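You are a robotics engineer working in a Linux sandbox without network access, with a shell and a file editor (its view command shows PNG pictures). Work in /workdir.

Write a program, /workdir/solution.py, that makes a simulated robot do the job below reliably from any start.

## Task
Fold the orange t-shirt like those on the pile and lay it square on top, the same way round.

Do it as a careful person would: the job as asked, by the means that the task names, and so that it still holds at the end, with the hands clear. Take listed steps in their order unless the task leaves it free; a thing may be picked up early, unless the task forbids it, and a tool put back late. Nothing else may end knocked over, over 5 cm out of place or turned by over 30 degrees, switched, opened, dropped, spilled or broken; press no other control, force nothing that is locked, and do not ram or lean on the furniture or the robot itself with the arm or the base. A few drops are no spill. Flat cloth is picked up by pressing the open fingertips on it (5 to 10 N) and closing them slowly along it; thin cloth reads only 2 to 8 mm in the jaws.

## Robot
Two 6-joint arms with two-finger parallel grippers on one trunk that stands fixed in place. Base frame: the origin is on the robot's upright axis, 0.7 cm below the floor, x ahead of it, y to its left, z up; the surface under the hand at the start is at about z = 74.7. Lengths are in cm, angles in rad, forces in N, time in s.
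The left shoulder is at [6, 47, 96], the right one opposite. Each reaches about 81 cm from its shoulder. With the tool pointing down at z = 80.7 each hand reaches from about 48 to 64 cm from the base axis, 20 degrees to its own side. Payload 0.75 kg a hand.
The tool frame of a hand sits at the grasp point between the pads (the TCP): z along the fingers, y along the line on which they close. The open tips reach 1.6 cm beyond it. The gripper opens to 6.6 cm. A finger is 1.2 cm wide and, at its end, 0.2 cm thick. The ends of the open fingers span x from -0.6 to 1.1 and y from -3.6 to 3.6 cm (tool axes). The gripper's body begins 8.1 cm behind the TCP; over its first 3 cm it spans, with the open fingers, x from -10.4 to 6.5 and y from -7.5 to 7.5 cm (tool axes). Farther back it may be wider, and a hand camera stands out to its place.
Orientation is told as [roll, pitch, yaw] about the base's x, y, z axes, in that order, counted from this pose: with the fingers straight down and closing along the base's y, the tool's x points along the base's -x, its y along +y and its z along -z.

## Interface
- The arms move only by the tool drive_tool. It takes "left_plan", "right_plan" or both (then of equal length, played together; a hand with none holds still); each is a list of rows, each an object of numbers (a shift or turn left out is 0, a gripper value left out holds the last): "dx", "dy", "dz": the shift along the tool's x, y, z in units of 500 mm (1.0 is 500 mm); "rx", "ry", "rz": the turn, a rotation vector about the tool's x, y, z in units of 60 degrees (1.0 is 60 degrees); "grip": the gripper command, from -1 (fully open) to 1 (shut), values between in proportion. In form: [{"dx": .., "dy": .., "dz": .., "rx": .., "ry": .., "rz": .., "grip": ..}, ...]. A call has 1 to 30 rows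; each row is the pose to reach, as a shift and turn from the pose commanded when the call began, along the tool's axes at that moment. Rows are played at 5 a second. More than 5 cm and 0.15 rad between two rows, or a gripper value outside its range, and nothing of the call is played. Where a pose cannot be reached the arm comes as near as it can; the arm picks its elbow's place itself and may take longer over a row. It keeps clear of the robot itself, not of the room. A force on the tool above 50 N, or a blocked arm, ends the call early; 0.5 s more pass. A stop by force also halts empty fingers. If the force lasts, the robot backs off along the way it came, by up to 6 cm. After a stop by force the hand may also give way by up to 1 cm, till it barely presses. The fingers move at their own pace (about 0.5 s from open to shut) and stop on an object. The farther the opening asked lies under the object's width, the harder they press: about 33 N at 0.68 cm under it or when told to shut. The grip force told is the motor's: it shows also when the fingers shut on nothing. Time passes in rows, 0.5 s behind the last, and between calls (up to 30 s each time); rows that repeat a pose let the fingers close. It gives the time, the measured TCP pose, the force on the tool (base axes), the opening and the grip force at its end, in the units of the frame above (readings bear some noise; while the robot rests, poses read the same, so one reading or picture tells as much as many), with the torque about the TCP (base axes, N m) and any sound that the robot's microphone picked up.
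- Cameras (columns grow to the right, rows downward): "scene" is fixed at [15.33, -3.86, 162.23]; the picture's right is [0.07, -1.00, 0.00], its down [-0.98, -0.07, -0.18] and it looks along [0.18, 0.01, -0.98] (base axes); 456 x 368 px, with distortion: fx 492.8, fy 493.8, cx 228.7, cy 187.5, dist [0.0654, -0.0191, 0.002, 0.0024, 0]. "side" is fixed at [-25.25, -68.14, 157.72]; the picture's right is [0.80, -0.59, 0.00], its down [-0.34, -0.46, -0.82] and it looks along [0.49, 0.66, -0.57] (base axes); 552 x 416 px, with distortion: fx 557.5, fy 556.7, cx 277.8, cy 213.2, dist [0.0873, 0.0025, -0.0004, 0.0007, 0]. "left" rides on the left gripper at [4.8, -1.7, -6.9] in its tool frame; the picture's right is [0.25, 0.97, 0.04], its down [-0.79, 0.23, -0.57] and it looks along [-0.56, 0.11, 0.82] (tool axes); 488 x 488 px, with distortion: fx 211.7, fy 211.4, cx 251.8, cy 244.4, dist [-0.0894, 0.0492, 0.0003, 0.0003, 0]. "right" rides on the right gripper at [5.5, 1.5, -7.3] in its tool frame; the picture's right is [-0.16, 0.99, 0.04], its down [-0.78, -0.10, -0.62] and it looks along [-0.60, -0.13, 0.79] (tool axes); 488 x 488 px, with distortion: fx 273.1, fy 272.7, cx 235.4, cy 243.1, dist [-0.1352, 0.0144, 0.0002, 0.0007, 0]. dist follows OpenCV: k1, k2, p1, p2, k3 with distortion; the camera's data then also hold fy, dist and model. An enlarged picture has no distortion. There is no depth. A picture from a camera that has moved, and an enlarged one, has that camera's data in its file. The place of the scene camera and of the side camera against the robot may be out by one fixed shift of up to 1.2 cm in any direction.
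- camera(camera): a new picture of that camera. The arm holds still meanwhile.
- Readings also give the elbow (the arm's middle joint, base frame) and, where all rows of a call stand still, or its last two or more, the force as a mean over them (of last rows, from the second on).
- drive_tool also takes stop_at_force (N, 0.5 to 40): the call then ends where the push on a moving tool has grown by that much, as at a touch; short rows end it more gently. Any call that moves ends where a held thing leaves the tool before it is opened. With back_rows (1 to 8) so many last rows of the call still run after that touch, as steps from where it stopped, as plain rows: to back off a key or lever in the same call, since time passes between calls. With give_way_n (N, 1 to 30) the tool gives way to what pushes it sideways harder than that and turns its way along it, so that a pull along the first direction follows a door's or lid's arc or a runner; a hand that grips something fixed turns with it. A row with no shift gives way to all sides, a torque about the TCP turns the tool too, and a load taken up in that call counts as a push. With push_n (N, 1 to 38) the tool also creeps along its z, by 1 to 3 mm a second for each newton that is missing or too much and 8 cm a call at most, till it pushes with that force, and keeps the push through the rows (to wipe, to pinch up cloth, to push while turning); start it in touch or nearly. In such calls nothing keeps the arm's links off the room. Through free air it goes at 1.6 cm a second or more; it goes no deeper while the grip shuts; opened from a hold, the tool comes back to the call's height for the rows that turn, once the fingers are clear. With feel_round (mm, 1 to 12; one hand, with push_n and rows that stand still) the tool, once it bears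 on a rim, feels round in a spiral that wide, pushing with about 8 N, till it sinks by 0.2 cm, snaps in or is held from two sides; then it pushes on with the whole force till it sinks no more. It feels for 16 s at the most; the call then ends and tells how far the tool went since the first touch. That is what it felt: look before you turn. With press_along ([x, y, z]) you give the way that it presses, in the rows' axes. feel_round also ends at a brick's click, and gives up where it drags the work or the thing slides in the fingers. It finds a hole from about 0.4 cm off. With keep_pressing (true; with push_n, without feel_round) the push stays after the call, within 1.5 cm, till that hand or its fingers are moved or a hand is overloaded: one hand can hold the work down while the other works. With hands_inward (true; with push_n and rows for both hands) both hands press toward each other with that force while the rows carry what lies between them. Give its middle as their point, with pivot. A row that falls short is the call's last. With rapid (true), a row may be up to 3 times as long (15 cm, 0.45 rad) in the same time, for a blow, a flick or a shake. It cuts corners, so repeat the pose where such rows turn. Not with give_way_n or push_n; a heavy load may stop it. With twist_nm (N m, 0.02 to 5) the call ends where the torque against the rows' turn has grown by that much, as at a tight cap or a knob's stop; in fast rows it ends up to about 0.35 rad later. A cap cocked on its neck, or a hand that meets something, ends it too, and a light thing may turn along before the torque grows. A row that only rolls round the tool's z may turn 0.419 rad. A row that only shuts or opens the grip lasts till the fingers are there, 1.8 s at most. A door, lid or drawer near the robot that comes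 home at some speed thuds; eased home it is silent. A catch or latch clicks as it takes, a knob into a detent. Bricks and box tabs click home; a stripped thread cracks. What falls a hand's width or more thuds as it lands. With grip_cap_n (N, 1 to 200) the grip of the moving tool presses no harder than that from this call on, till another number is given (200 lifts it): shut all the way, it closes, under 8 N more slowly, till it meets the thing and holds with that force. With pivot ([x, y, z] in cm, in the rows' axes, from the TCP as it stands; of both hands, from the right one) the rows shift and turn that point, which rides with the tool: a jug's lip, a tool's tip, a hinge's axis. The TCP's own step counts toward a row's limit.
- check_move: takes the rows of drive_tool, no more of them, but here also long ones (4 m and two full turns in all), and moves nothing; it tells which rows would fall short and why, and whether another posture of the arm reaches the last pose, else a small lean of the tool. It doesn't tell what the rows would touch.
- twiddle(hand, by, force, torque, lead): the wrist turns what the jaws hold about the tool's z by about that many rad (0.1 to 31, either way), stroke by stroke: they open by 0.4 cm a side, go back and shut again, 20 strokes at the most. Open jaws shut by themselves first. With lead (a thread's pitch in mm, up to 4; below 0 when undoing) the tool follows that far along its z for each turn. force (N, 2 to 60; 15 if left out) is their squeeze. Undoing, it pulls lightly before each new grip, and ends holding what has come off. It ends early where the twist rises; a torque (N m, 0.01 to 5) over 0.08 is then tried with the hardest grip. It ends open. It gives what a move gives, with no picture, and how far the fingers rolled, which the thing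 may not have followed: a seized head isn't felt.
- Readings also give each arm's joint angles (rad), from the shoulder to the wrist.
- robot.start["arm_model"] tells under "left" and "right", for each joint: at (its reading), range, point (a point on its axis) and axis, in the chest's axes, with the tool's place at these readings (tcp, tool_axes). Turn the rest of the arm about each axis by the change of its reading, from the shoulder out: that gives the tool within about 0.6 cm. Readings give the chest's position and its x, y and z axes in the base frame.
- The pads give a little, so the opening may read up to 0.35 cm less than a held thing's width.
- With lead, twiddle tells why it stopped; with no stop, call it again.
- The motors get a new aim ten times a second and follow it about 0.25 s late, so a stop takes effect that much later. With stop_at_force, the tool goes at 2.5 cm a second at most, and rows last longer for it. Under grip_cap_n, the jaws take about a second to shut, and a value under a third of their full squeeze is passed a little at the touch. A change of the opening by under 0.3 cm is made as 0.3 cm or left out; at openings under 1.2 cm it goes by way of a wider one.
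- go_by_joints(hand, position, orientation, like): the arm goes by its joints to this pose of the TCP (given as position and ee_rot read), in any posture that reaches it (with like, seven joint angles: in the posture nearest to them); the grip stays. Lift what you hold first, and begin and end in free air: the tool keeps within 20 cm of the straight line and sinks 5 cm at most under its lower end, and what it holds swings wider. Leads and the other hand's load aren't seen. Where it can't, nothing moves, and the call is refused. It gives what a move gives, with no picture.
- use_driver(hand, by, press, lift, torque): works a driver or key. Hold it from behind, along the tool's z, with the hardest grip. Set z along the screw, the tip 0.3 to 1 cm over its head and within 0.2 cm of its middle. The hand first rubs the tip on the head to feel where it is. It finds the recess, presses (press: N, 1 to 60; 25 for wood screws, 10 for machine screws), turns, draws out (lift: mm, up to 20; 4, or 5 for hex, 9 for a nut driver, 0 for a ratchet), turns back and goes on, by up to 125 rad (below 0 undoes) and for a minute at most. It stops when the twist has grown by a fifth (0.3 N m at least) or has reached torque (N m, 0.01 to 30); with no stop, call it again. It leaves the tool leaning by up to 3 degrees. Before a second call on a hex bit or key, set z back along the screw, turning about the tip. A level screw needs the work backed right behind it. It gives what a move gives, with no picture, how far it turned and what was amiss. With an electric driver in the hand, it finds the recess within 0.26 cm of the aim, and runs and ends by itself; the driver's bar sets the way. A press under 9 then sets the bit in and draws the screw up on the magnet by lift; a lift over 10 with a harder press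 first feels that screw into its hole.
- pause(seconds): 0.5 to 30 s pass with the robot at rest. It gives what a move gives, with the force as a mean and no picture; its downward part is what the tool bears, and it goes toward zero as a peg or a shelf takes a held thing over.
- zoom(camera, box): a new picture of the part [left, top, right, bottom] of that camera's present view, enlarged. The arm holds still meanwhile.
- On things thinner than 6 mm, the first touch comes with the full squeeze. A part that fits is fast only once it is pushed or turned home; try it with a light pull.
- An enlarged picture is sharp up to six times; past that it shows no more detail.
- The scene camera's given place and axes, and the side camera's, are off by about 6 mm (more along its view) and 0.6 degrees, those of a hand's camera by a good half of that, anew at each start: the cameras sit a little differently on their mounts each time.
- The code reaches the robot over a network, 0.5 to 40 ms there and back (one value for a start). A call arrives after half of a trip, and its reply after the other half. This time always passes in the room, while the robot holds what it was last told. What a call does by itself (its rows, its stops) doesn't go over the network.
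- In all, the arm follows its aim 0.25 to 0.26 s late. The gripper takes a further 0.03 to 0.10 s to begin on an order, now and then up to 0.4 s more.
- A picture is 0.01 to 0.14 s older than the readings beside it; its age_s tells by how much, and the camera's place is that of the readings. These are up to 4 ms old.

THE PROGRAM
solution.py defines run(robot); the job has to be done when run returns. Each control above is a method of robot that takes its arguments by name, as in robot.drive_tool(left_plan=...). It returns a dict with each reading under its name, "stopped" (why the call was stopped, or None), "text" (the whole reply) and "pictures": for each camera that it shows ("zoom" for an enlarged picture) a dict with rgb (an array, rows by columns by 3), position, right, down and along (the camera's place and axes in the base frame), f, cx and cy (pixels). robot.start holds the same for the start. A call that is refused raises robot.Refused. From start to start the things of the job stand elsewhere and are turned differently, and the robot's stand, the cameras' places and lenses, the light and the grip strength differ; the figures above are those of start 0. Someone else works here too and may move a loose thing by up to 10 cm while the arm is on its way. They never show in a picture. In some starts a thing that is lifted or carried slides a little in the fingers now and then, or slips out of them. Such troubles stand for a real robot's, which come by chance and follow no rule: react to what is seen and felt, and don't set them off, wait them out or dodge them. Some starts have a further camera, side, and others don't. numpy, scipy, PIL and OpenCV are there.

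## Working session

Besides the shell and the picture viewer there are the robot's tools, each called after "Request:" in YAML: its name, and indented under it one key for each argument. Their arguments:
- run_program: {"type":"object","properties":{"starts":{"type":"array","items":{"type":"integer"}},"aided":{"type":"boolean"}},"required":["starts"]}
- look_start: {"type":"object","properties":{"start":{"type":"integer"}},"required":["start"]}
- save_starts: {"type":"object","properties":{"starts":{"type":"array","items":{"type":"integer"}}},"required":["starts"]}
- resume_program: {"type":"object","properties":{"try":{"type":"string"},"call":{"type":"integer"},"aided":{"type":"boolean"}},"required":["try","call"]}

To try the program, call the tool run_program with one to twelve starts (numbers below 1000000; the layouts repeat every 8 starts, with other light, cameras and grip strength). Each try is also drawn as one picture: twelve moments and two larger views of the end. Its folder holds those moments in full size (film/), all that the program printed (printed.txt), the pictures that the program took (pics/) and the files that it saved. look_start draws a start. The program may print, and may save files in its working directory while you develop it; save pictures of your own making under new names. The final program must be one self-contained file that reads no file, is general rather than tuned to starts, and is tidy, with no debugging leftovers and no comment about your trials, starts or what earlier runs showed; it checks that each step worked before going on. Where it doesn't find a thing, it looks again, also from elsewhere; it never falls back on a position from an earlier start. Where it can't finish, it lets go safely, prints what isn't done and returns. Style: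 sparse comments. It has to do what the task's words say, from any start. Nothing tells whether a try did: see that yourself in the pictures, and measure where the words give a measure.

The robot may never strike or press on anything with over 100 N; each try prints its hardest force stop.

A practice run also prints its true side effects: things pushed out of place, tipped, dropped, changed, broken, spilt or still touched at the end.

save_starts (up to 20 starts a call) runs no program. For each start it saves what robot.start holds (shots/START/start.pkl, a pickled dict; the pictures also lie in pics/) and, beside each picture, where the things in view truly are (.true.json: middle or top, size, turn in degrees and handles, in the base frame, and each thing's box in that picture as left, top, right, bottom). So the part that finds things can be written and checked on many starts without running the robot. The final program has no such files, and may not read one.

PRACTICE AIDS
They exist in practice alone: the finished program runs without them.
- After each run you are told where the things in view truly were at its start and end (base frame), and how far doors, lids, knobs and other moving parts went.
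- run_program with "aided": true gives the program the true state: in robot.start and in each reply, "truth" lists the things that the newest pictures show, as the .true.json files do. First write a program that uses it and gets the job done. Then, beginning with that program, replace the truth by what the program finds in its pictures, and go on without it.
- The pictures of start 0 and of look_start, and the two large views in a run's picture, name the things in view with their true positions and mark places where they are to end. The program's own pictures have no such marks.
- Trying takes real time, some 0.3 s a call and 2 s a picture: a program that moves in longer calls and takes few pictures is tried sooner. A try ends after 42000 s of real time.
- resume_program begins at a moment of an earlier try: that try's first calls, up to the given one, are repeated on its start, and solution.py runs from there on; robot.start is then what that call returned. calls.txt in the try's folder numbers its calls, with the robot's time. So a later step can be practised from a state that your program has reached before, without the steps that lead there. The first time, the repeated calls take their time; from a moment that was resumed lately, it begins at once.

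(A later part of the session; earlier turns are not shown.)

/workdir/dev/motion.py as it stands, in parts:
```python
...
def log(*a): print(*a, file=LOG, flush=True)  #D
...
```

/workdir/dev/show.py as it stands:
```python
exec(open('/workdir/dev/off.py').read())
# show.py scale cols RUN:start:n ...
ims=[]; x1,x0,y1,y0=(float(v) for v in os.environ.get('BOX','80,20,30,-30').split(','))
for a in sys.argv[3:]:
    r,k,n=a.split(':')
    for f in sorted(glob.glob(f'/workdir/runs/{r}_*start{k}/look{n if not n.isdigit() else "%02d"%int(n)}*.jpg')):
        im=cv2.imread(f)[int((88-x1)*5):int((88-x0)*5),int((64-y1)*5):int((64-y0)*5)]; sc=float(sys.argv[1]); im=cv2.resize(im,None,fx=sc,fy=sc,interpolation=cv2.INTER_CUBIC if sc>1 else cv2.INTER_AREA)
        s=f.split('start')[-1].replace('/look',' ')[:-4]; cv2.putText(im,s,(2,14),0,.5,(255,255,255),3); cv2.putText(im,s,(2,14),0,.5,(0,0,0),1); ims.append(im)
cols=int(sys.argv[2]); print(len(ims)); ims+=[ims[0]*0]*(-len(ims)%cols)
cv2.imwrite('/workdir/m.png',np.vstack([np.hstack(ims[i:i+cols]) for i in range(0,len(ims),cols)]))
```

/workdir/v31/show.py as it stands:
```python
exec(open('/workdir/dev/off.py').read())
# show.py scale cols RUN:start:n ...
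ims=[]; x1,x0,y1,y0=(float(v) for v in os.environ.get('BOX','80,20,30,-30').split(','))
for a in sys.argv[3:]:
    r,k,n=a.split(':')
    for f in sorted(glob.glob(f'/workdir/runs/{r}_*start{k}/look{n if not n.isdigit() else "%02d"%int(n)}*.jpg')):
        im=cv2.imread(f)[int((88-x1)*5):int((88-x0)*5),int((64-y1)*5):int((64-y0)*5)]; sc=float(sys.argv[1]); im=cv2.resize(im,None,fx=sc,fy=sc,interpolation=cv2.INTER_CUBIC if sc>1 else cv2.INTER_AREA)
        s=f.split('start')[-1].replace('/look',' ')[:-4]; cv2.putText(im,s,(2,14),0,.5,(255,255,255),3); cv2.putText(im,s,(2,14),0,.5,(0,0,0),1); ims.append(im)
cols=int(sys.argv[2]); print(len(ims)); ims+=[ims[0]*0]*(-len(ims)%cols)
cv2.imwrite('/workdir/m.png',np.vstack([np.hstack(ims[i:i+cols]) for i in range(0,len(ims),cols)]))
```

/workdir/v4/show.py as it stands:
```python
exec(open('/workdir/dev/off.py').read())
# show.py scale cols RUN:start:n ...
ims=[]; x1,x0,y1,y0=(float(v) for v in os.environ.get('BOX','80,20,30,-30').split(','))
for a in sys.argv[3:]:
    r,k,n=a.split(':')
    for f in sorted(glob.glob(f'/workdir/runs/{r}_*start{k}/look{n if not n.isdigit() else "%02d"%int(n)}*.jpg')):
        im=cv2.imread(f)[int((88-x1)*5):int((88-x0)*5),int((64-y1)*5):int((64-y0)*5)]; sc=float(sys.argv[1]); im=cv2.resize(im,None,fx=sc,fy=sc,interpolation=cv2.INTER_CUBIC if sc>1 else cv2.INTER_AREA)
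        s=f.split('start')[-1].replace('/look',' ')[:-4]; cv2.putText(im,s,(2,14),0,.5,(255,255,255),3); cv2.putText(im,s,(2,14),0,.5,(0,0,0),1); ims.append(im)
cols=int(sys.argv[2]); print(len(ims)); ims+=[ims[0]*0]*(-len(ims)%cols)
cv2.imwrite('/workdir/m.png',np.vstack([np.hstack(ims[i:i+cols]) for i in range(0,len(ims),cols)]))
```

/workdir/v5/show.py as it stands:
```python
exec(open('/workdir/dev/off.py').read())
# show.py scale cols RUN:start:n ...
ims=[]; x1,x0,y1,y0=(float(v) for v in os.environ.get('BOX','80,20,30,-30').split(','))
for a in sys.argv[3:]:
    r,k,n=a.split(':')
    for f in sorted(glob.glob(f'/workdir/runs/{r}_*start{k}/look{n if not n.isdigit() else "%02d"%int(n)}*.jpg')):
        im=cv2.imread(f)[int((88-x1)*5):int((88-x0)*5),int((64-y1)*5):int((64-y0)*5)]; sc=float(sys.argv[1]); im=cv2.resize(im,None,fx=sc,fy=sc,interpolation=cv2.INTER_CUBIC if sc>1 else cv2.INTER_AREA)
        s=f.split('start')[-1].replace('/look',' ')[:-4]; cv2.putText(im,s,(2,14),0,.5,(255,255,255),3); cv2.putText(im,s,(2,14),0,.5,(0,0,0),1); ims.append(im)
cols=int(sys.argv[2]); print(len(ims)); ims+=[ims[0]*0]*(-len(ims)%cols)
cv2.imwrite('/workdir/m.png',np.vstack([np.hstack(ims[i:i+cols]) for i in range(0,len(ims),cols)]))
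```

View /workdir/m.png

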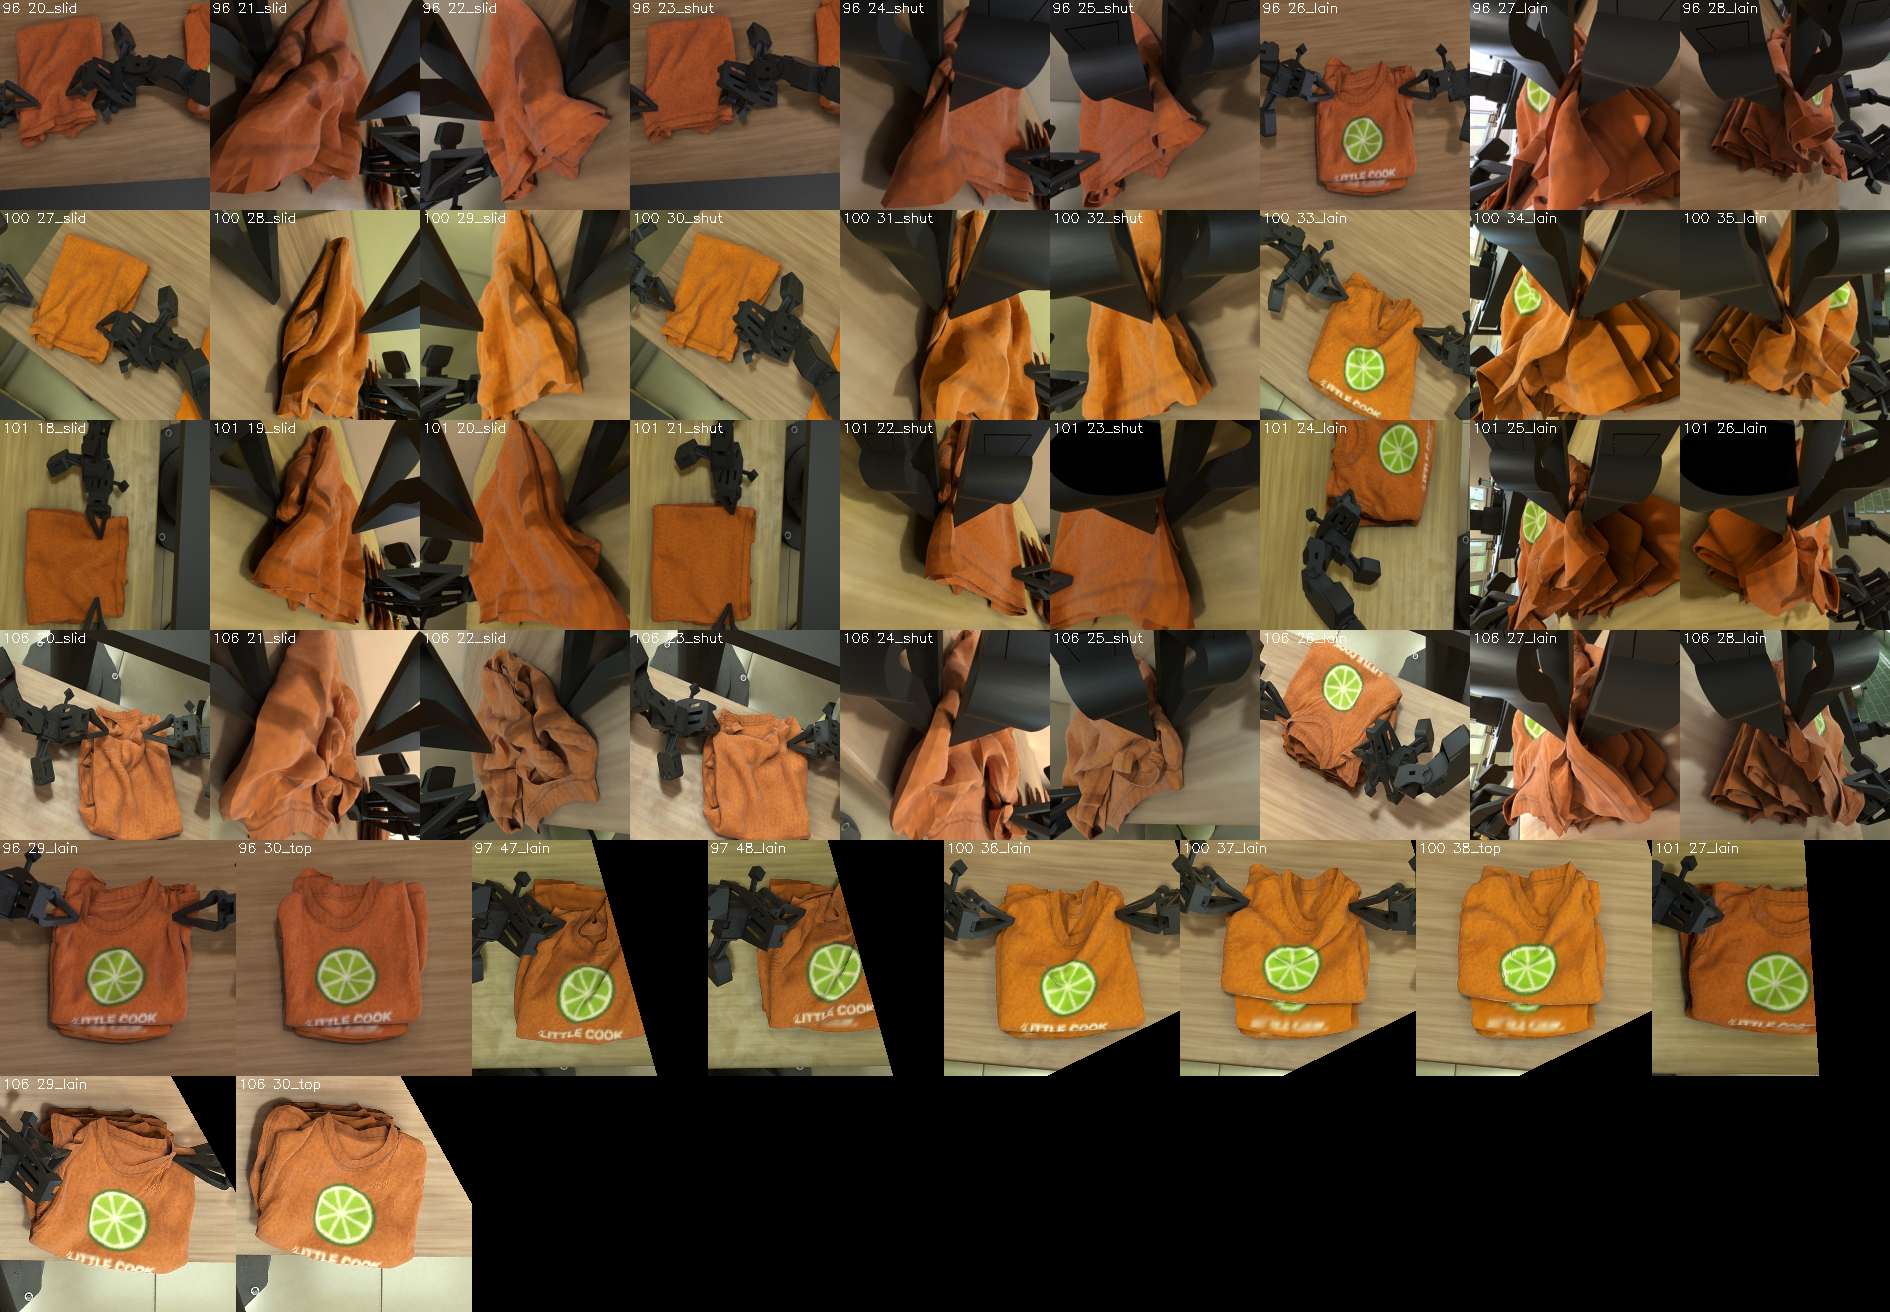

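```bash
cd /workdir/dev; for k in 96 97 99 100 101 102 106 107; do echo == $k $(grep "^table" /workdir/runs/048_start$k/log.txt); grep -A40 "^strip" /workdir/runs/048_start$k/log.txt | sed 's/^strip.*hems/hems/' | grep "^hems\|^pinch\|push_n\|^drawn\|^over" | cut -c1-150; grep "LOOK.* strip\|LOOK.* packet" /workdir/runs/048_start$k/log.txt | head -2 | cut -c1-150; done
```

```text
== 96 table z 74.68 stereo 74.94 [[21.0, -69.0], [78.0, -65.0], [71.0, 43.0], [14.0, 39.0]]
hems [-47.1 -48.4]
pinch left [30.15  7.85] 3 [-7. 12. 85.]
pinch right [29.74 -6.87] 3 [  7.  12. -78.]
  l t397.0 (62s) cmd [30.3  7.8 77.6] err [-0.7 -0.3 -1.1] F [-5.7  4.9  9.3] gap 0.59 {'push_n': 6}
  r t397.0 (62s) cmd [30.2 -7.  77.7] err [-0.7  0.4 -1.1] F [-4.9 -4.3  9. ] gap 0.33 {'push_n': 6}
drawn 12.186012580019899 true 12.560652849274991 seen -12.249999999999995
over [[-0.1, 0.0, 20.4], [0.1, 0.1, 21.5]]
over [[0.1, -0.2, 9.4], [-0.1, -0.1, 9.4]]
over [[-0.4, 0.0, 3.0], [-0.1, 0.1, 3.5]]
LOOK 15 strip area 930 [[27.9, -3.7, 77.0], [28.6, 5.6, 76.0], [62.0, 2.2, 77.5], [53.5, -0.3, 76.6]] [73.0, 2.9, 75.2] 0.52 real 3244
LOOK 17 packet area 461 [[62.3, -1.1, 75.5], [59.5, 7.8, 76.8], [52.4, 1.2, 77.2], [42.0, -1.8, 76.4]] [60.8, 0.9, 75.1] 0.27 real 3633
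== 97 table z 74.95 stereo 74.53 [[24.0, -61.0], [83.0, -59.0], [81.0, 51.0], [21.0, 50.0]]
hems [-46.9 -47.6]
pinch left [30.23  6.43] -1 [-4. 12. 81.]
pinch right [29.31 -4.31] -1 [  4.  12. -83.]
  l t498.7 (45s) cmd [30.8  6.4 78. ] err [-0.7 -0.4 -1.4] F [-6.2  5.6 10.5] gap 0.17 {'push_n': 6}
  r t498.7 (45s) cmd [29.4 -4.3 78. ] err [-0.6  0.3 -1.6] F [-5.9 -7.5  9.5] gap 0.22 {'push_n': 6}
drawn 12.243399431271698 true 10.716809226630847 seen -10.649999999999997
over [[-0.0, 0.0, 20.5], [-0.1, 0.0, 21.1]]
over [[-0.1, -0.1, 9.1], [-0.4, 0.0, 9.4]]
over [[-0.2, -0.1, 3.3], [-0.1, 0.1, 3.2]]
LOOK 19 strip area 819 [[26.1, -2.4, 75.9], [30.5, -0.1, 76.5], [59.3, 3.5, 76.8], [57.1, 2.0, 77.1]] [72.2, 1.3, 74.9] 0.47 real 3930
LOOK 21 packet area 435 [[59.8, -2.4, 76.2], [48.8, 11.1, 75.0], [49.4, 2.7, 76.8], [47.7, 0.6, 76.6]] [61.9, 0.9, 74.9] 0.25 real 4333
== 99 table z 73.99 stereo 73.80 [[11.0, -67.0], [72.0, -75.0], [86.0, 35.0], [24.0, 42.0]]
hems [-48.2 -48.8]
pinch left [28.92  6.41] 4 [-2. 12. 87.]
pinch right [29.34 -7.29] 4 [  2.  12. -78.]
  l t336.1 (49s) cmd [28.9  6.1 77.1] err [-0.7 -0.4 -1.4] F [-5.   3.3  8.2] gap 0.70 {'push_n': 6}
  r t336.1 (49s) cmd [30.  -7.3 77.2] err [-0.8  0.5 -1.6] F [-5.3 -5.3  9.5] gap 0.38 {'push_n': 6}
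drawn 12.164861851945904 true 13.572398461583722 seen -13.549999999999995
over [[-0.1, 0.0, 21.1], [-0.1, 0.1, 21.4]]
over [[-0.3, -0.1, 9.5], [-0.1, -0.1, 9.7]]
over [[-0.1, 0.1, 3.3], [-0.3, 0.1, 3.2]]
LOOK 12 strip area 901 [[26.1, -3.9, 75.0], [28.6, 4.3, 76.2], [63.9, 6.7, 76.0], [65.2, 0.2, 74.9]] [72.9, 3.0, 74.2] 0.51 real 2812
LOOK 14 packet area 451 [[60.8, -1.6, 74.2], [58.8, 6.7, 74.8], [51.4, 5.7, 75.1], [52.2, -1.1, 74.5]] [59.7, 1.6, 74.2] 0.27 real 3185
== 100 table z 73.94 stereo 74.48 [[18.0, -69.0], [77.0, -75.0], [89.0, 34.0], [29.0, 40.0]]
hems [-49.1 -48.4]
pinch left [31.48  8.36] 0 [-7. 12. 82.]
pinch right [31.74 -5.34] 0 [  7.  12. -81.]
  l t484.0 (55s) cmd [31.8  8.3 77. ] err [-0.6 -0.5 -1.3] F [-6.2  3.5  9.3] gap 0.35 {'push_n': 6}
  r t484.0 (55s) cmd [32.  -5.2 77.1] err [-0.5  0.3 -1.4] F [-4.8 -4.9  9.1] gap 0.28 {'push_n': 6}
drawn 12.079379910625317 true 11.700427342623 seen -11.550000000000006
over [[-0.0, -0.0, 21.3], [-0.1, 0.1, 21.1]]
over [[-0.2, 0.1, 9.4], [-0.3, -0.1, 9.5]]
over [[-0.1, -0.1, 3.2], [-0.1, 0.0, 3.1]]
LOOK 22 strip area 967 [[29.0, -1.2, 75.4], [30.1, 4.4, 75.5], [58.8, 2.2, 75.5], [56.9, -4.2, 75.7]] [75.3, 3.0, 74.1] 0.54 real 3872
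LOOK 24 packet area 455 [[65.1, -2.1, 75.1], [62.8, 5.3, 74.3], [47.5, 2.5, 75.0], [46.9, -3.2, 75.7]] [63.7, 2.9, 74.1] 0.27 real 4288
== 101 table z 73.86 stereo 74.67 [[22.0, -58.0], [71.0, -58.0], [71.0, 50.0], [22.0, 50.0]]
hems [-48.5 -48. ]
pinch left [29.93  7.12] 2 [-7. 12. 83.]
pinch right [30.84 -7.38] 2 [  7.  12. -80.]
  l t348.8 (60s) cmd [30.1  7.2 76.8] err [-0.6 -0.3 -0.8] F [-6.   4.7  8.3] gap 0.71 {'push_n': 6}
  r t348.8 (60s) cmd [31.2 -7.2 77. ] err [-0.7  0.3 -1.6] F [-5.8 -4.5  9.7] gap 0.65 {'push_n': 6}
drawn 12.1580899950055 true 12.714165328483034 seen -12.649999999999997
over [[-0.1, -0.1, 21.4], [-0.1, 0.1, 21.0]]
over [[-0.2, 0.1, 9.3], [-0.2, 0.0, 9.3]]
over [[-0.1, -0.1, 3.3], [0.0, -0.2, 3.2]]
LOOK 13 strip area 987 [[28.6, -3.5, 75.5], [27.6, 4.3, 76.1], [62.4, -0.6, 74.7], [58.1, -4.3, 76.6]] [73.9, 3.4, 74.0] 0.55 real 2361
LOOK 15 packet area 499 [[61.3, -3.1, 74.4], [62.5, 5.1, 74.0], [50.3, -2.2, 74.5], [48.7, -4.7, 75.5]] [61.2, 2.8, 74.0] 0.29 real 2791
== 102 table z 73.34 stereo 72.73 [[31.0, -67.0], [90.0, -59.0], [75.0, 50.0], [16.0, 42.0]]
hems [-46.2 -46.9]
pinch left [31.3   6.74] 1 [-7. 12. 82.]
pinch right [30.72 -5.71] 1 [  7.  12. -81.]
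  l t375.2 (53s) cmd [31.7  6.5 76.3] err [-0.6 -0.3 -1.2] F [-5.3  5.8  8.6] gap 0.21 {'push_n': 6}
  r t375.2 (53s) cmd [31.1 -5.6 76.3] err [-0.6  0.5 -1.3] F [-5.5 -5.4  9.4] gap 0.25 {'push_n': 6}
drawn 12.190393394808279 true 9.542536350467836 seen -9.150000000000006
over [[-0.1, -0.1, 20.2], [-0.0, 0.1, 20.7]]
over [[-0.0, 0.3, 9.0], [-0.2, -0.1, 9.4]]
over [[-0.3, -0.1, 3.4], [-0.3, 0.2, 3.1]]
LOOK 15 strip area 893 [[28.4, -1.8, 74.7], [30.7, 4.3, 74.8], [61.8, -0.7, 73.7], [60.8, -6.8, 76.9]] [73.2, 3.2, 73.4] 0.52 real 2923
LOOK 17 packet area 502 [[61.0, -2.1, 73.8], [59.2, 9.4, 74.5], [52.4, -1.5, 73.7], [54.6, -7.1, 75.2]] [63.6, 2.3, 73.4] 0.3 real 3285
== 106 table z 73.80 stereo 74.16 [[26.0, -55.0], [77.0, -56.0], [79.0, 53.0], [28.0, 54.0]]
hems [-45.3 -45.2]
pinch left [33.31  6.54] 3 [-7. 12. 84.]
pinch right [33.97 -5.44] 3 [  7.  12. -79.]
  l t350.8 (69s) cmd [33.6  6.4 76.9] err [-0.5 -0.3 -1.2] F [-4.   4.8  9.1] gap 0.34 {'push_n': 6}
  r t350.8 (69s) cmd [34.4 -5.3 76.9] err [-0.7  0.3 -1.3] F [-6.5 -6.1  8.9] gap 0.79 {'push_n': 6}
drawn 12.11068238500679 true 11.228535078094563 seen -14.050000000000002
over [[-0.2, -0.1, 19.9], [-0.1, -0.0, 19.8]]
over [[-0.0, 0.0, 9.0], [-0.0, -0.1, 9.0]]
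over [[-0.2, -0.1, 3.2], [-0.2, 0.3, 3.2]]
LOOK 15 strip area 880 [[32.2, -5.7, 76.4], [31.0, 2.2, 74.8], [63.2, 9.8, 76.8], [62.1, 0.9, 74.2]] [74.0, 2.7, 73.9] 0.49 real 2390
LOOK 17 packet area 472 [[62.2, -6.7, 74.3], [61.1, 3.9, 75.9], [53.4, 9.8, 76.2], [51.0, 1.1, 74.2]] [62.8, 1.9, 73.9] 0.28 real 2848
== 107 table z 73.97 stereo 73.85 [[11.0, -68.0], [72.0, -75.0], [84.0, 35.0], [24.0, 42.0]]
hems [-47.4 -48.1]
pinch left [32.    7.68] -2 [-7. 12. 80.]
pinch right [30.8  -6.19] -2 [  7.  12. -84.]
  l t406.3 (44s) cmd [32.4  7.5 76.9] err [-0.6 -0.4 -1.4] F [-5.4  3.3  7.7] gap 0.23 {'push_n': 6}
  r t406.3 (44s) cmd [31.2 -6.  77. ] err [-0.6  0.4 -1.5] F [-5.2 -5.1 10.2] gap 0.32 {'push_n': 6}
drawn 12.200122142266164 true 10.965856099730646 seen -10.75
over [[0.0, -0.1, 20.7], [-0.2, 0.1, 21.3]]
over [[-0.4, 0.1, 9.1], [-0.4, -0.0, 9.3]]
over [[-0.3, -0.2, 3.3], [-0.3, 0.2, 3.3]]
LOOK 15 strip area 903 [[27.6, -1.4, 74.9], [30.7, 5.4, 75.4], [64.6, 4.3, 77.0], [59.4, -3.0, 75.5]] [74.1, -0.5, 74.2] 0.5 real 3431
LOOK 17 packet area 475 [[58.4, -7.5, 77.2], [61.0, 5.7, 76.5], [55.8, 3.5, 75.5], [51.8, -3.7, 76.4]] [63.4, -1.7, 74.2] 0.27 real 3742
```

```bash
cd /workdir/dev; COLS=12 python3 seq.py 048 "open|half|across" 64 160 97 98 100 103 104 105
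```

```text
(no output)
```

View /workdir/m.png

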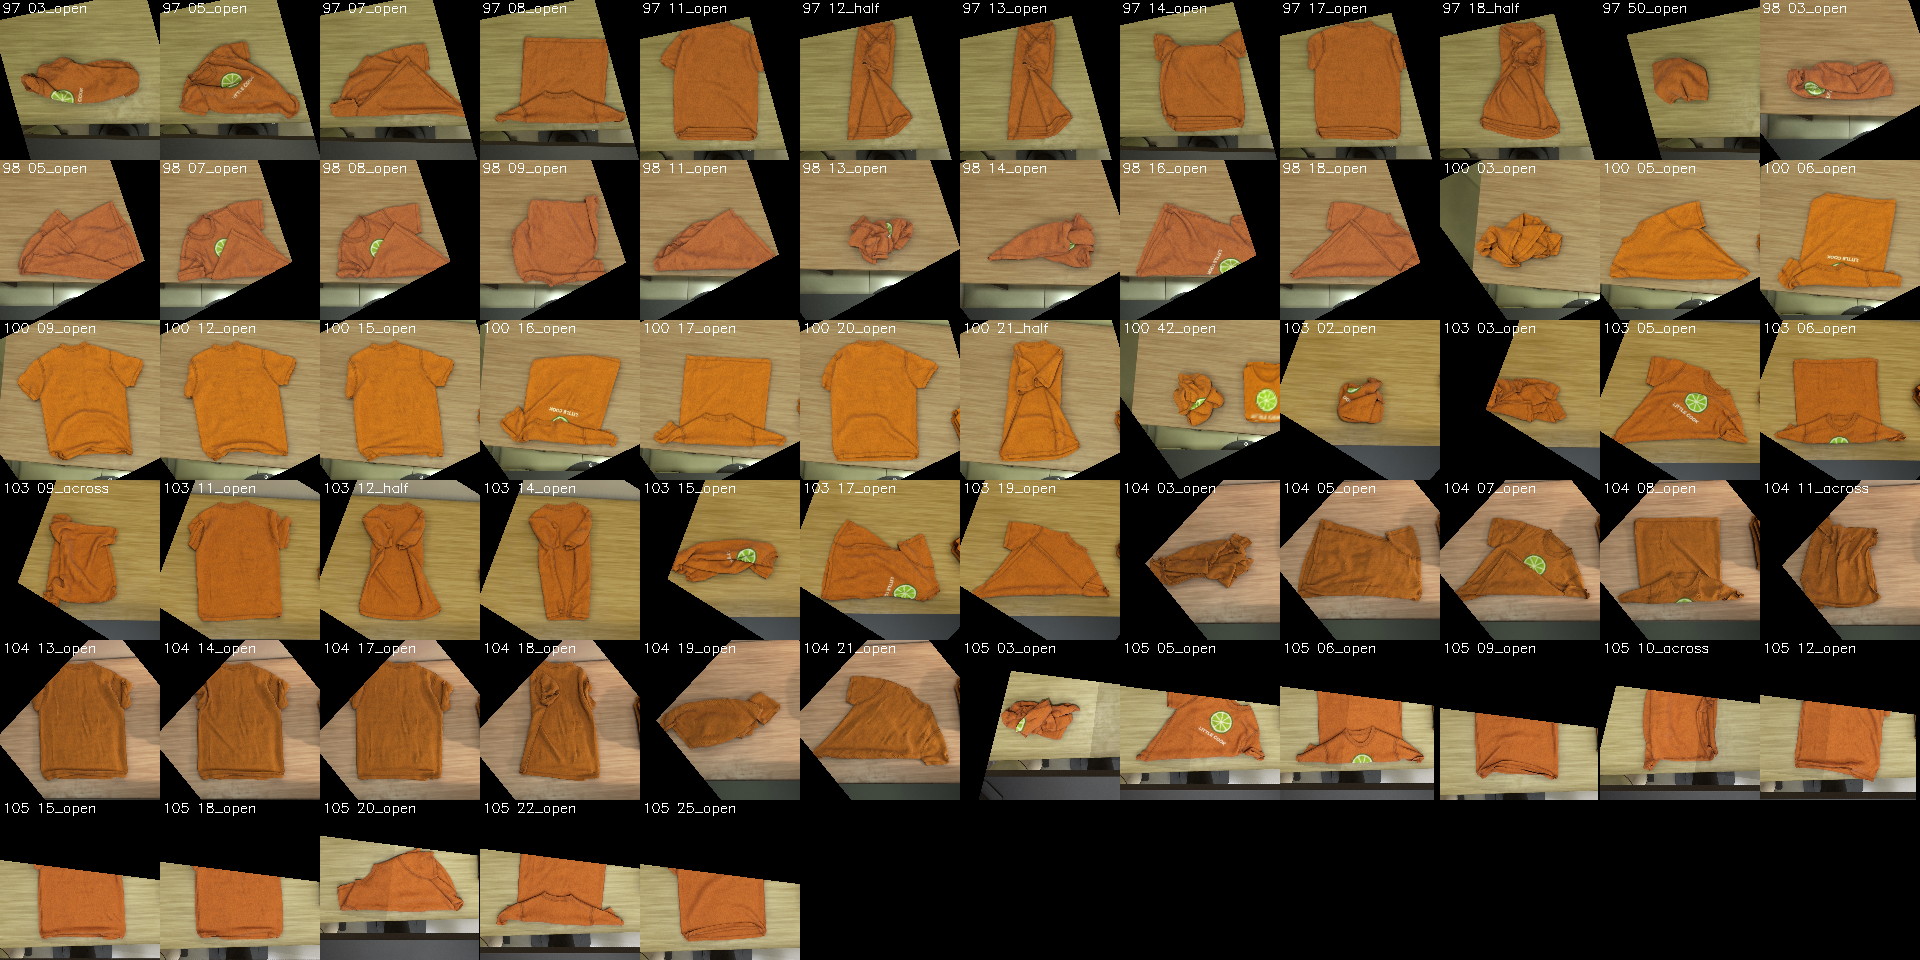

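```bash
cd /workdir/dev; for k in 96 97 99 100 101 102 103 104 105 106 107; do echo == $k $(grep "^pile" /workdir/runs/048_start$k/log.txt | sed 's/.*\[//' | head -2); grep "^BODY\|^DO fold\|^sleeve\|^half\|^strip\|SETBACK" /workdir/runs/048_start$k/log.txt | awk -v k=$k '/^BODY/{b=$0; if (k==105||k==100) print; next} /^DO fold/{print b; next} {print}' | sed 's/\([0-9]\.[0-9][0-9]\)[0-9]*/\1/g; s/ middles.*//' | cut -c1-150; done
```

```text
== 96 21.93 19.52 5.25] 21.98 19.38 4.84]
BODY [26.01  0.15] 4 fit 1.00 surplus 0 [21.29 26.49] [-1.98 -1.7 ] [2.8  3.37] False
sleeve 1 [[-12.5  17.6]] 9.36 [[59.97  3.44]]
sleeve -1 [[-16.  -20.2]] 9.36 [[56.46  3.54]]
half [[10.1, 10.0, 10.0, 9.9, 9.8, 9.6, 9.7], [9.5, 9.5, 9.5, 9.4, 9.5, 9.5, 9.6]] 9.36
strip [73.9   3.36] 3.46 widths [20.3 20.2 20.5 20.9 20.8 20.3 19.8 19.6 19.6 19.6 19.4 19.3 19.4]
== 97 21.96 20.17 5.53] 22.06 19.74 4.84]
BODY [26.56  1.15] 0 fit 1.00 surplus 0 [22.13 25.24] [-1.79 -1.08] [3.6 3.8] False
sleeve 1 [[-12.5  18.9]] 9.45 [[60.66  0.88]]
sleeve -1 [[-15.  -19.8]] 9.45 [[58.17  1.77]]
half [[10.2, 9.9, 9.9, 9.7, 9.4, 9.1, 8.9], [5.9, 5.9, 5.9, 6.0, 6.2, 6.4, 6.6]] 9.45
SETBACK a sleeve is not folded in
BODY [25.46  1.  ] 0 fit 1.00 surplus 0 [20.05 21.8 ] [-1.47 -0.72] [2.9 4. ] False
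sleeve 1 [[-12.5  16.7]] 9.45 [[59.58  3.  ]]
sleeve -1 [[-12.5 -17.9]] 9.45 [[59.56 -0.23]]
half [[7.9, 7.6, 7.9, 8.1, 8.2, 8.5, 8.7], [9.6, 9.6, 9.6, 9.8, 9.9, 9.9, 9.9]] 9.45
strip [73.3  -0.17] -1.13 widths [16.4 16.4 17.4 18.3 18.7 18.7 18.3 17.9 17.5 17.5 18.1 18.4 18.3]
SETBACK the print does not show on top
== 99 21.68 20.6 4.98] 21.6 20.58 5.15]
BODY [25.49  0.03] 2 fit 1.00 surplus 0 [20.65 19.95] [-2.51 -1.58] [2.37 3.6 ] False
sleeve 1 [[-12.5  16.9]] 9.67 [[59.48  3.74]]
sleeve -1 [[-12.5 -15.5]] 9.67 [[59.71 -2.56]]
half [[9.6, 9.8, 9.8, 10.1, 10.0, 10.2, 10.3], [9.7, 9.2, 8.7, 8.2, 7.5, 7.7, 7.9]] 9.67
strip [73.8   2.96] 4.29 widths [18.9 19.3 19.8 20.2 20.3 20.2 19.8 19.6 19.2 18.8 17.8 18.  18. ]
SETBACK the hands do not get all layers of the folded shirt
SETBACK a hand has no hold of the cloth
== 100 22.23 20.22 5.03] 21.77 20.03 5.05]
BODY [65.79 -2.44] 172 fit 0.93 surplus 0 [23.54 24.87] [8.53 6.46] [ 1.13 -1.03] False
BODY [29.96  0.72] 6 fit 1.00 surplus 0 [26.11 24.86] [-0.24  1.64] [2.13 3.3 ] False
BODY [29.73  1.01] 8 fit 0.89 surplus 3 [20.89 25.19] [0.33 2.08] [2.2 3.4] False
BODY [28.93  1.09] 5 fit 0.99 surplus 0 [17.53 24.25] [-0.41  1.39] [1.93 3.07] False
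BODY [64.09  0.79] 180 fit 0.82 surplus 8 [18.79 28.25] [8.59 9.76] [7.63 0.87] False
BODY [64.61 -1.76] 177 fit 1.00 surplus 0 [25.3  27.66] [8.74 8.55] [ 0.33 -0.2 ] False
BODY [27.65  0.45] 1 fit 1.00 surplus 0 [20.48 25.81] [-2.39 -1.57] [3.17 3.67] False
BODY [27.65  0.45] 1 fit 1.00 surplus 0 [20.48 25.81] [-2.39 -1.57] [3.17 3.67] False
sleeve 1 [[-12.5  17.4]] 9.53 [[61.69  2.98]]
sleeve -1 [[-15.  -18.9]] 9.53 [[59.24  1.09]]
half [[11.8, 11.4, 11.3, 11.1, 10.8, 10.4, 9.9], [9.3, 9.3, 9.4, 9.5, 9.7, 10.1, 10.3]] 9.53
strip [76.42  1.99] 0.19 widths [18.9 19.5 20.5 21.1 21.4 21.5 21.7 21.7 21.  20.8 20.4 20.1 19.7]
SETBACK the shirt sticks out from the pile
== 101 21.83 19.54 5.31] 21.9 20.67 5.28]
BODY [27.32  0.22] 3 fit 1.00 surplus 0 [25.01 26.57] [-1.57 -1.51] [3.1  3.63] False
sleeve 1 [[-13.   20.5]] 9.79 [[60.92  0.85]]
sleeve -1 [[-15.5 -20. ]] 9.79 [[58.37  2.07]]
half [[10.0, 9.8, 9.9, 10.0, 10.0, 10.0, 9.9], [11.1, 11.1, 11.0, 11.1, 11.6, 12.7, 13.3]] 9.79
strip [74.92  1.27] 1.62 widths [19.5 20.3 20.5 20.8 21.1 21.2 21.3 21.2 21.  21.  21.2 22.4 23.1]
SETBACK the print does not show on top
== 102 21.94 19.76 5. ] 21.7 19.33 4.77]
BODY [27.46  0.53] 0 fit 1.00 surplus 0 [22.99 18.81] [-0.61  0.01] [1.8  2.87] False
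sleeve 1 [[-13.   18.4]] 9.35 [[61.06  0.91]]
sleeve -1 [[-12.5 -16. ]] 9.35 [[61.57 -2.11]]
half [[9.9, 10.3, 10.6, 10.7, 10.8, 10.9, 11.1], [9.8, 9.7, 9.9, 10.2, 10.4, 10.6, 10.8]] 9.35
strip [73.86  0.89] 0.53 widths [17.4 18.3 19.  19.3 19.4 19.7 19.9 19.9 19.7 20.2 20.6 21.1 21.6]
SETBACK the shirt is not folded to size
== 103 22.07 19.73 5.14]
SETBACK a hand has no hold of the cloth
BODY [27.09  0.59] 3 fit 1.00 surplus 0 [19.21 22.61] [-1.67 -1.37] [3.13 3.27] False
sleeve 1 [[-12.5  15.6]] 9.45 [[60.97  5.66]]
sleeve -1 [[-14.5 -18.2]] 9.45 [[59.18  1.54]]
half [[11.0, 10.7, 10.4, 10.1, 11.1, 12.3, 13.0], [10.0, 9.9, 10.0, 10.1, 10.4, 10.9, 11.0]] 9.45
strip [74.64  3.71] 3.89 widths [17.4 18.2 18.8 19.7 20.  20.6 21.4 21.3 20.8 20.4 21.1 23.3 24.5]
SETBACK the sides are not folded to width
== 104 22. 19.49 5.32] 21.97 19.25 4.77]
BODY [25.97  0.83] 1 fit 1.00 surplus 0 [21.73 20.47] [-1.13 -0.21] [2.83 3.87] False
sleeve 1 [[-12.5  17.5]] 9.33 [[60.04  2.76]]
SETBACK a hand has no hold of the cloth
BODY [26.72  0.44] 0 fit 1.00 surplus 0 [21.28 21.72] [-1.72 -0.94] [2.7  3.77] False
sleeve 1 [[-12.5  17.3]] 9.33 [[60.82  1.71]]
sleeve -1 [[-12.5 -17. ]] 9.33 [[60.82 -1.34]]
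SETBACK a hand has no hold of the cloth
== 105 21.84 20.17 5.53] 22.12 19.64 4.92]
BODY [44.45 15.42] -99 fit 0.57 surplus 27 [16.15 10.84] [8.61 2.82] [11.77 17.2 ] True
BODY [59.46 -2.61] -180 fit 1.00 surplus 0 [25.7 25.7] [11.04 10.45] [-0.33 -0.27] True
BODY [30.27  0.33] -1 fit 1.00 surplus 0 [20.63 22.78] [1.82 0.69] [2.63 3.13] True
BODY [25.67  0.48] -9 fit 0.99 surplus 0 [23.57 17.55] [-0.12  1.05] [2.4  3.93] False
BODY [26.06  1.38] 0 fit 1.00 surplus 0 [20.53 18.46] [-0.58  0.14] [3.   3.53] False
BODY [26.02  0.93] -1 fit 1.00 surplus 0 [19.38 18.  ] [-1.4  -0.92] [2.6  2.97] False
BODY [ 41.56 -19.05] 123 fit 0.61 surplus 0 [ 6.08 18.87] [14.61  1.74] [ 0.   -7.97] False
BODY [62.35 -0.6 ] 177 fit 1.00 surplus 0 [25.3  25.45] [8.63 9.04] [ 0.2  -0.07] False
== 106 22.2 19.82 5.02] 22. 19.48 4.81]
BODY [30.23  0.94] 2 fit 1.00 surplus 0 [20.76 21.05] [1.52 2.07] [3.87 4.87] False
sleeve 1 [[-12.5  15.9]] 9.39 [[64.22  4.95]]
sleeve -1 [[-16.  -16.1]] 9.39 [[60.9  -0.74]]
half [[9.2, 9.4, 9.6, 9.9, 10.2, 10.2, 9.9], [10.7, 10.2, 10.1, 10.4, 10.9, 11.3, 11.6]] 9.39
half [[9.1, 9.4, 9.8, 10.1, 10.3, 10.2, 9.9], [10.7, 10.2, 10.1, 10.5, 10.9, 11.3, 11.6]] 9.39
strip [75.17  1.98] 2.66 widths [17.4 17.5 18.9 20.  21.1 21.3 21.5 21.3 20.6 19.7 19.9 21.2 21.8]
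SETBACK the shirt sticks out from the pile
== 107 21.97 20.65 5.37] 21.95 20.3 5.33]
BODY [27.2   0.36] -1 fit 1.00 surplus 0 [20.5  20.31] [-2.42 -0.94] [2.6 4.1] False
sleeve 1 [[-12.5  17.2]] 9.68 [[61.32  2.15]]
sleeve -1 [[-12.5 -16.8]] 9.68 [[61.26 -2.6 ]]
half [[9.3, 9.4, 9.6, 9.6, 9.4, 9.0, 8.7], [9.4, 9.4, 9.6, 9.7, 10.0, 10.3, 10.4]] 9.68
strip [75.43 -0.63] -2.04 widths [18.7 19.6 19.9 20.3 20.3 20.1 19.8 19.7 19.7 19.6 19.4 19.4 19.1]
SETBACK the shirt is not folded to size
```

```bash
cd /workdir/dev; BOX=80,44,30,-30 python3 show.py 1.05 6 048:96:13 048:96:14 048:97:11 048:97:12 048:97:17 048:97:18 048:99:10 048:99:11 048:100:20 048:100:21 048:101:11 048:101:12 048:102:13 048:102:14 048:103:11 048:103:12 048:104:13 048:104:14 048:104:17 048:104:18 048:106:12 048:106:13 048:107:13 048:107:14 048:105:12 048:105:15 048:105:18 048:105:25
```

```text
28
```

View /workdir/m.png

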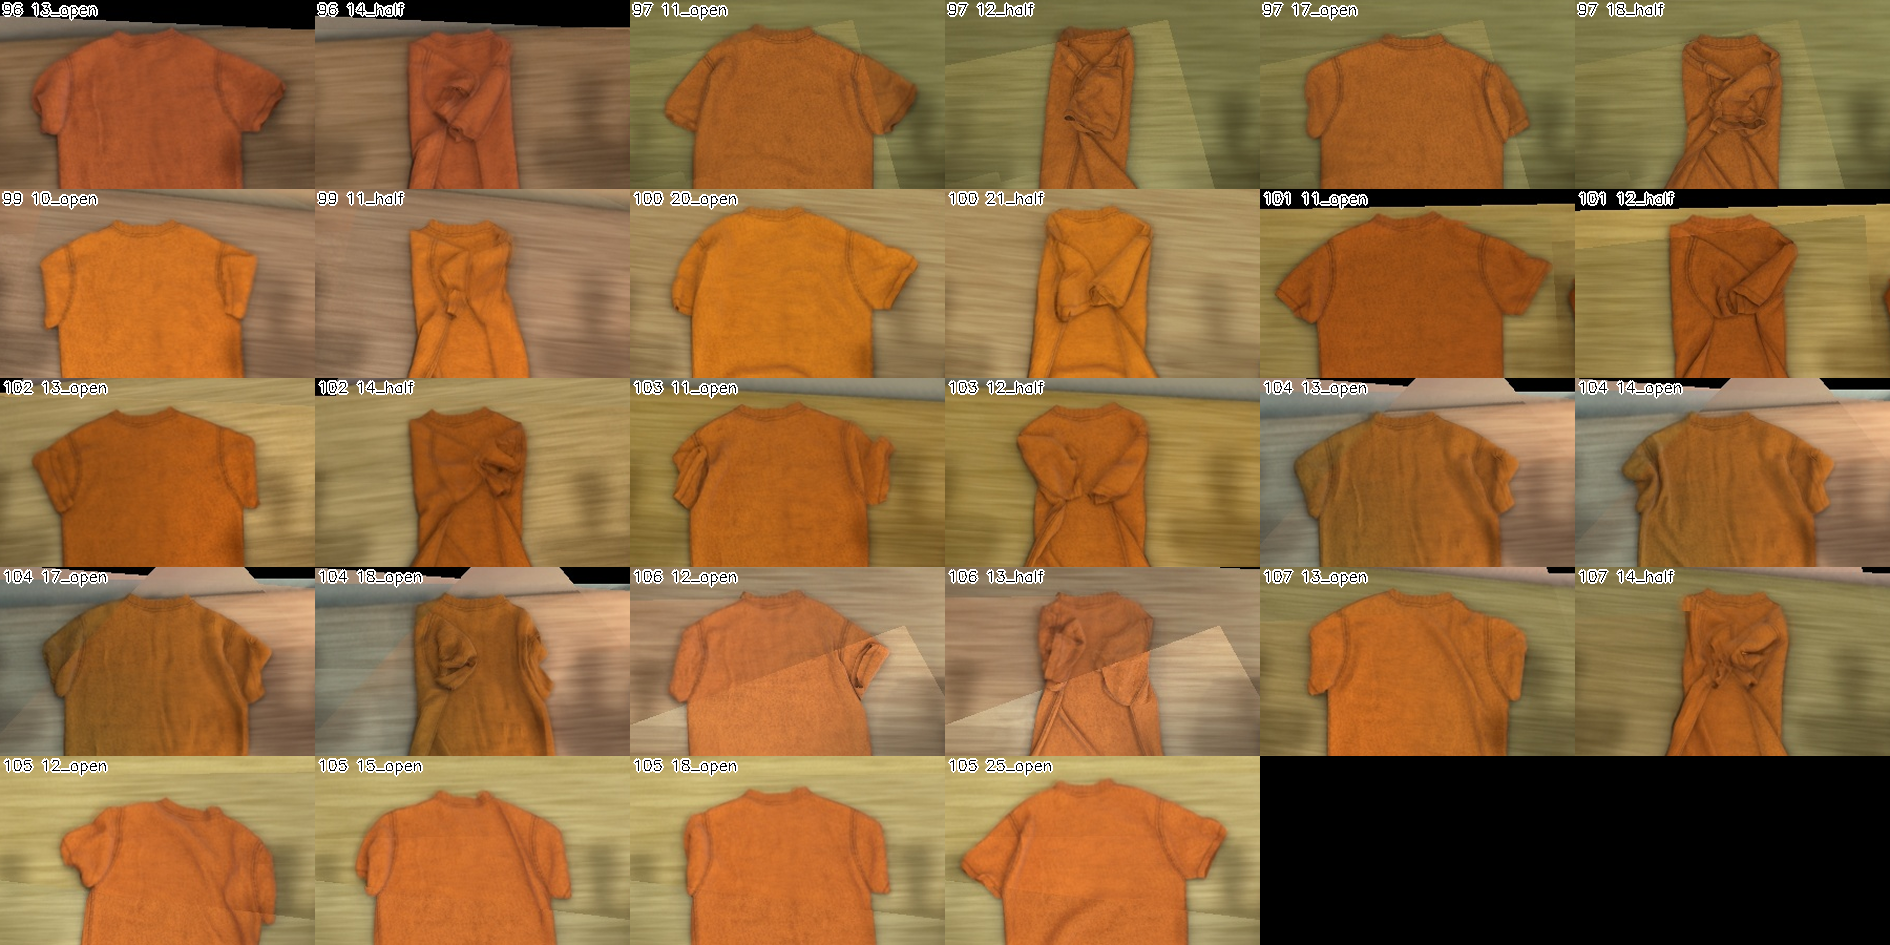

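```bash
cd /workdir/dev; cat > t_half.py <<'EOF'
import glob,re,sys,numpy as np
np.set_printoptions(precision=1,suppress=True,linewidth=200)
num=lambda s:[float(x) for x in re.findall(r'-?\d+\.?\d*',s)]
for a in sys.argv[1:]:
  for D in sorted(glob.glob(f'/workdir/runs/{a}*')):
    S=[]; cur=None
    for l in open(D+'/log.txt'):
        if l.startswith('BODY'): B=num(l); S=[]
        if l.startswith('sleeve'): cur=dict(n=num(l)); S.append(cur)
        elif cur is not None and 'push_n' in l: cur['gap']=num(l.split('gap')[1])[0]
        elif cur is not None and l.startswith('over'): cur['over']=num(l)
        elif l.startswith('half') and len(S)==2:
            e=np.array(num(l)[:14]).reshape(2,7); out=D[14:].replace('start','').ljust(8)
            for i,s in enumerate(S):
                n=s['n']; d=np.hypot(n[4]-6,n[5]-47*n[0])
                out+=' | span %.0f at %.1f %.1f d %.1f gap %.2f  err %5.1f %5.1f %5.1f'%(B[5+i],n[1],abs(n[2]),d,s['gap'],*(e[i,[0,3,6]]-n[3]))
            print(out); S=[]; cur=None
EOF
python3 t_half.py 040 041 042 043 044 045 046 047 048
```

```text
045_91   | span 20 at -12.5 16.7 d 66.1 gap 0.26  err   0.5   0.1  -0.4 | span 21 at -12.5 16.7 d 70.8 gap 0.32  err  -0.3  -0.8  -1.3
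046_91   | span 20 at -12.5 16.7 d 67.1 gap 0.26  err   0.5   0.4   0.1 | span 21 at -12.5 16.7 d 71.7 gap 0.32  err  -0.8  -0.6  -0.4
047_91   | span 20 at -12.5 16.8 d 67.1 gap 0.29  err   0.4   0.0  -0.9 | span 21 at -12.5 16.6 d 71.6 gap 0.32  err  -0.9  -1.0  -0.9
048_100  | span 20 at -12.5 17.4 d 71.0 gap 0.23  err   2.3   1.6   0.4 | span 26 at -15.0 18.9 d 71.7 gap 0.30  err  -0.2  -0.0   0.8
048_101  | span 25 at -13.0 20.5 d 71.7 gap 0.31  err   0.2   0.2   0.1 | span 27 at -15.5 20.0 d 71.8 gap 0.20  err   1.3   1.3   3.5
048_102  | span 23 at -13.0 18.4 d 71.8 gap 0.21  err   0.5   1.3   1.7 | span 19 at -12.5 16.0 d 71.4 gap 0.14  err   0.4   0.8   1.4
048_103  | span 19 at -12.5 15.6 d 68.8 gap 0.19  err   1.5   0.6   3.5 | span 23 at -14.5 18.2 d 72.0 gap 0.22  err   0.5   0.6   1.5
048_106  | span 21 at -12.5 15.9 d 71.8 gap 0.20  err  -0.2   0.5   0.5 | span 21 at -16.0 16.1 d 71.8 gap 0.20  err   1.3   1.0   2.2
048_107  | span 20 at -12.5 17.2 d 71.2 gap 0.32  err  -0.4  -0.1  -1.0 | span 20 at -12.5 16.8 d 70.9 gap 0.23  err  -0.3   0.0   0.7
048_96   | span 21 at -12.5 17.6 d 69.4 gap 0.33  err   0.7   0.5   0.3 | span 26 at -16.0 20.2 d 71.4 gap 0.20  err   0.1   0.0   0.2
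048_97   | span 22 at -12.5 18.9 d 71.5 gap 0.22  err   0.7   0.2  -0.6 | span 25 at -15.0 19.8 d 71.4 gap 0.19  err  -3.6  -3.5  -2.9
048_97   | span 20 at -12.5 16.7 d 69.3 gap 0.44  err  -1.6  -1.4  -0.8 | span 22 at -12.5 17.9 d 71.1 gap 0.25  err   0.1   0.3   0.4
048_99   | span 21 at -12.5 16.9 d 68.8 gap 0.34  err  -0.1   0.4   0.6 | span 20 at -12.5 15.5 d 69.7 gap 0.48  err   0.0  -1.5  -1.8
```

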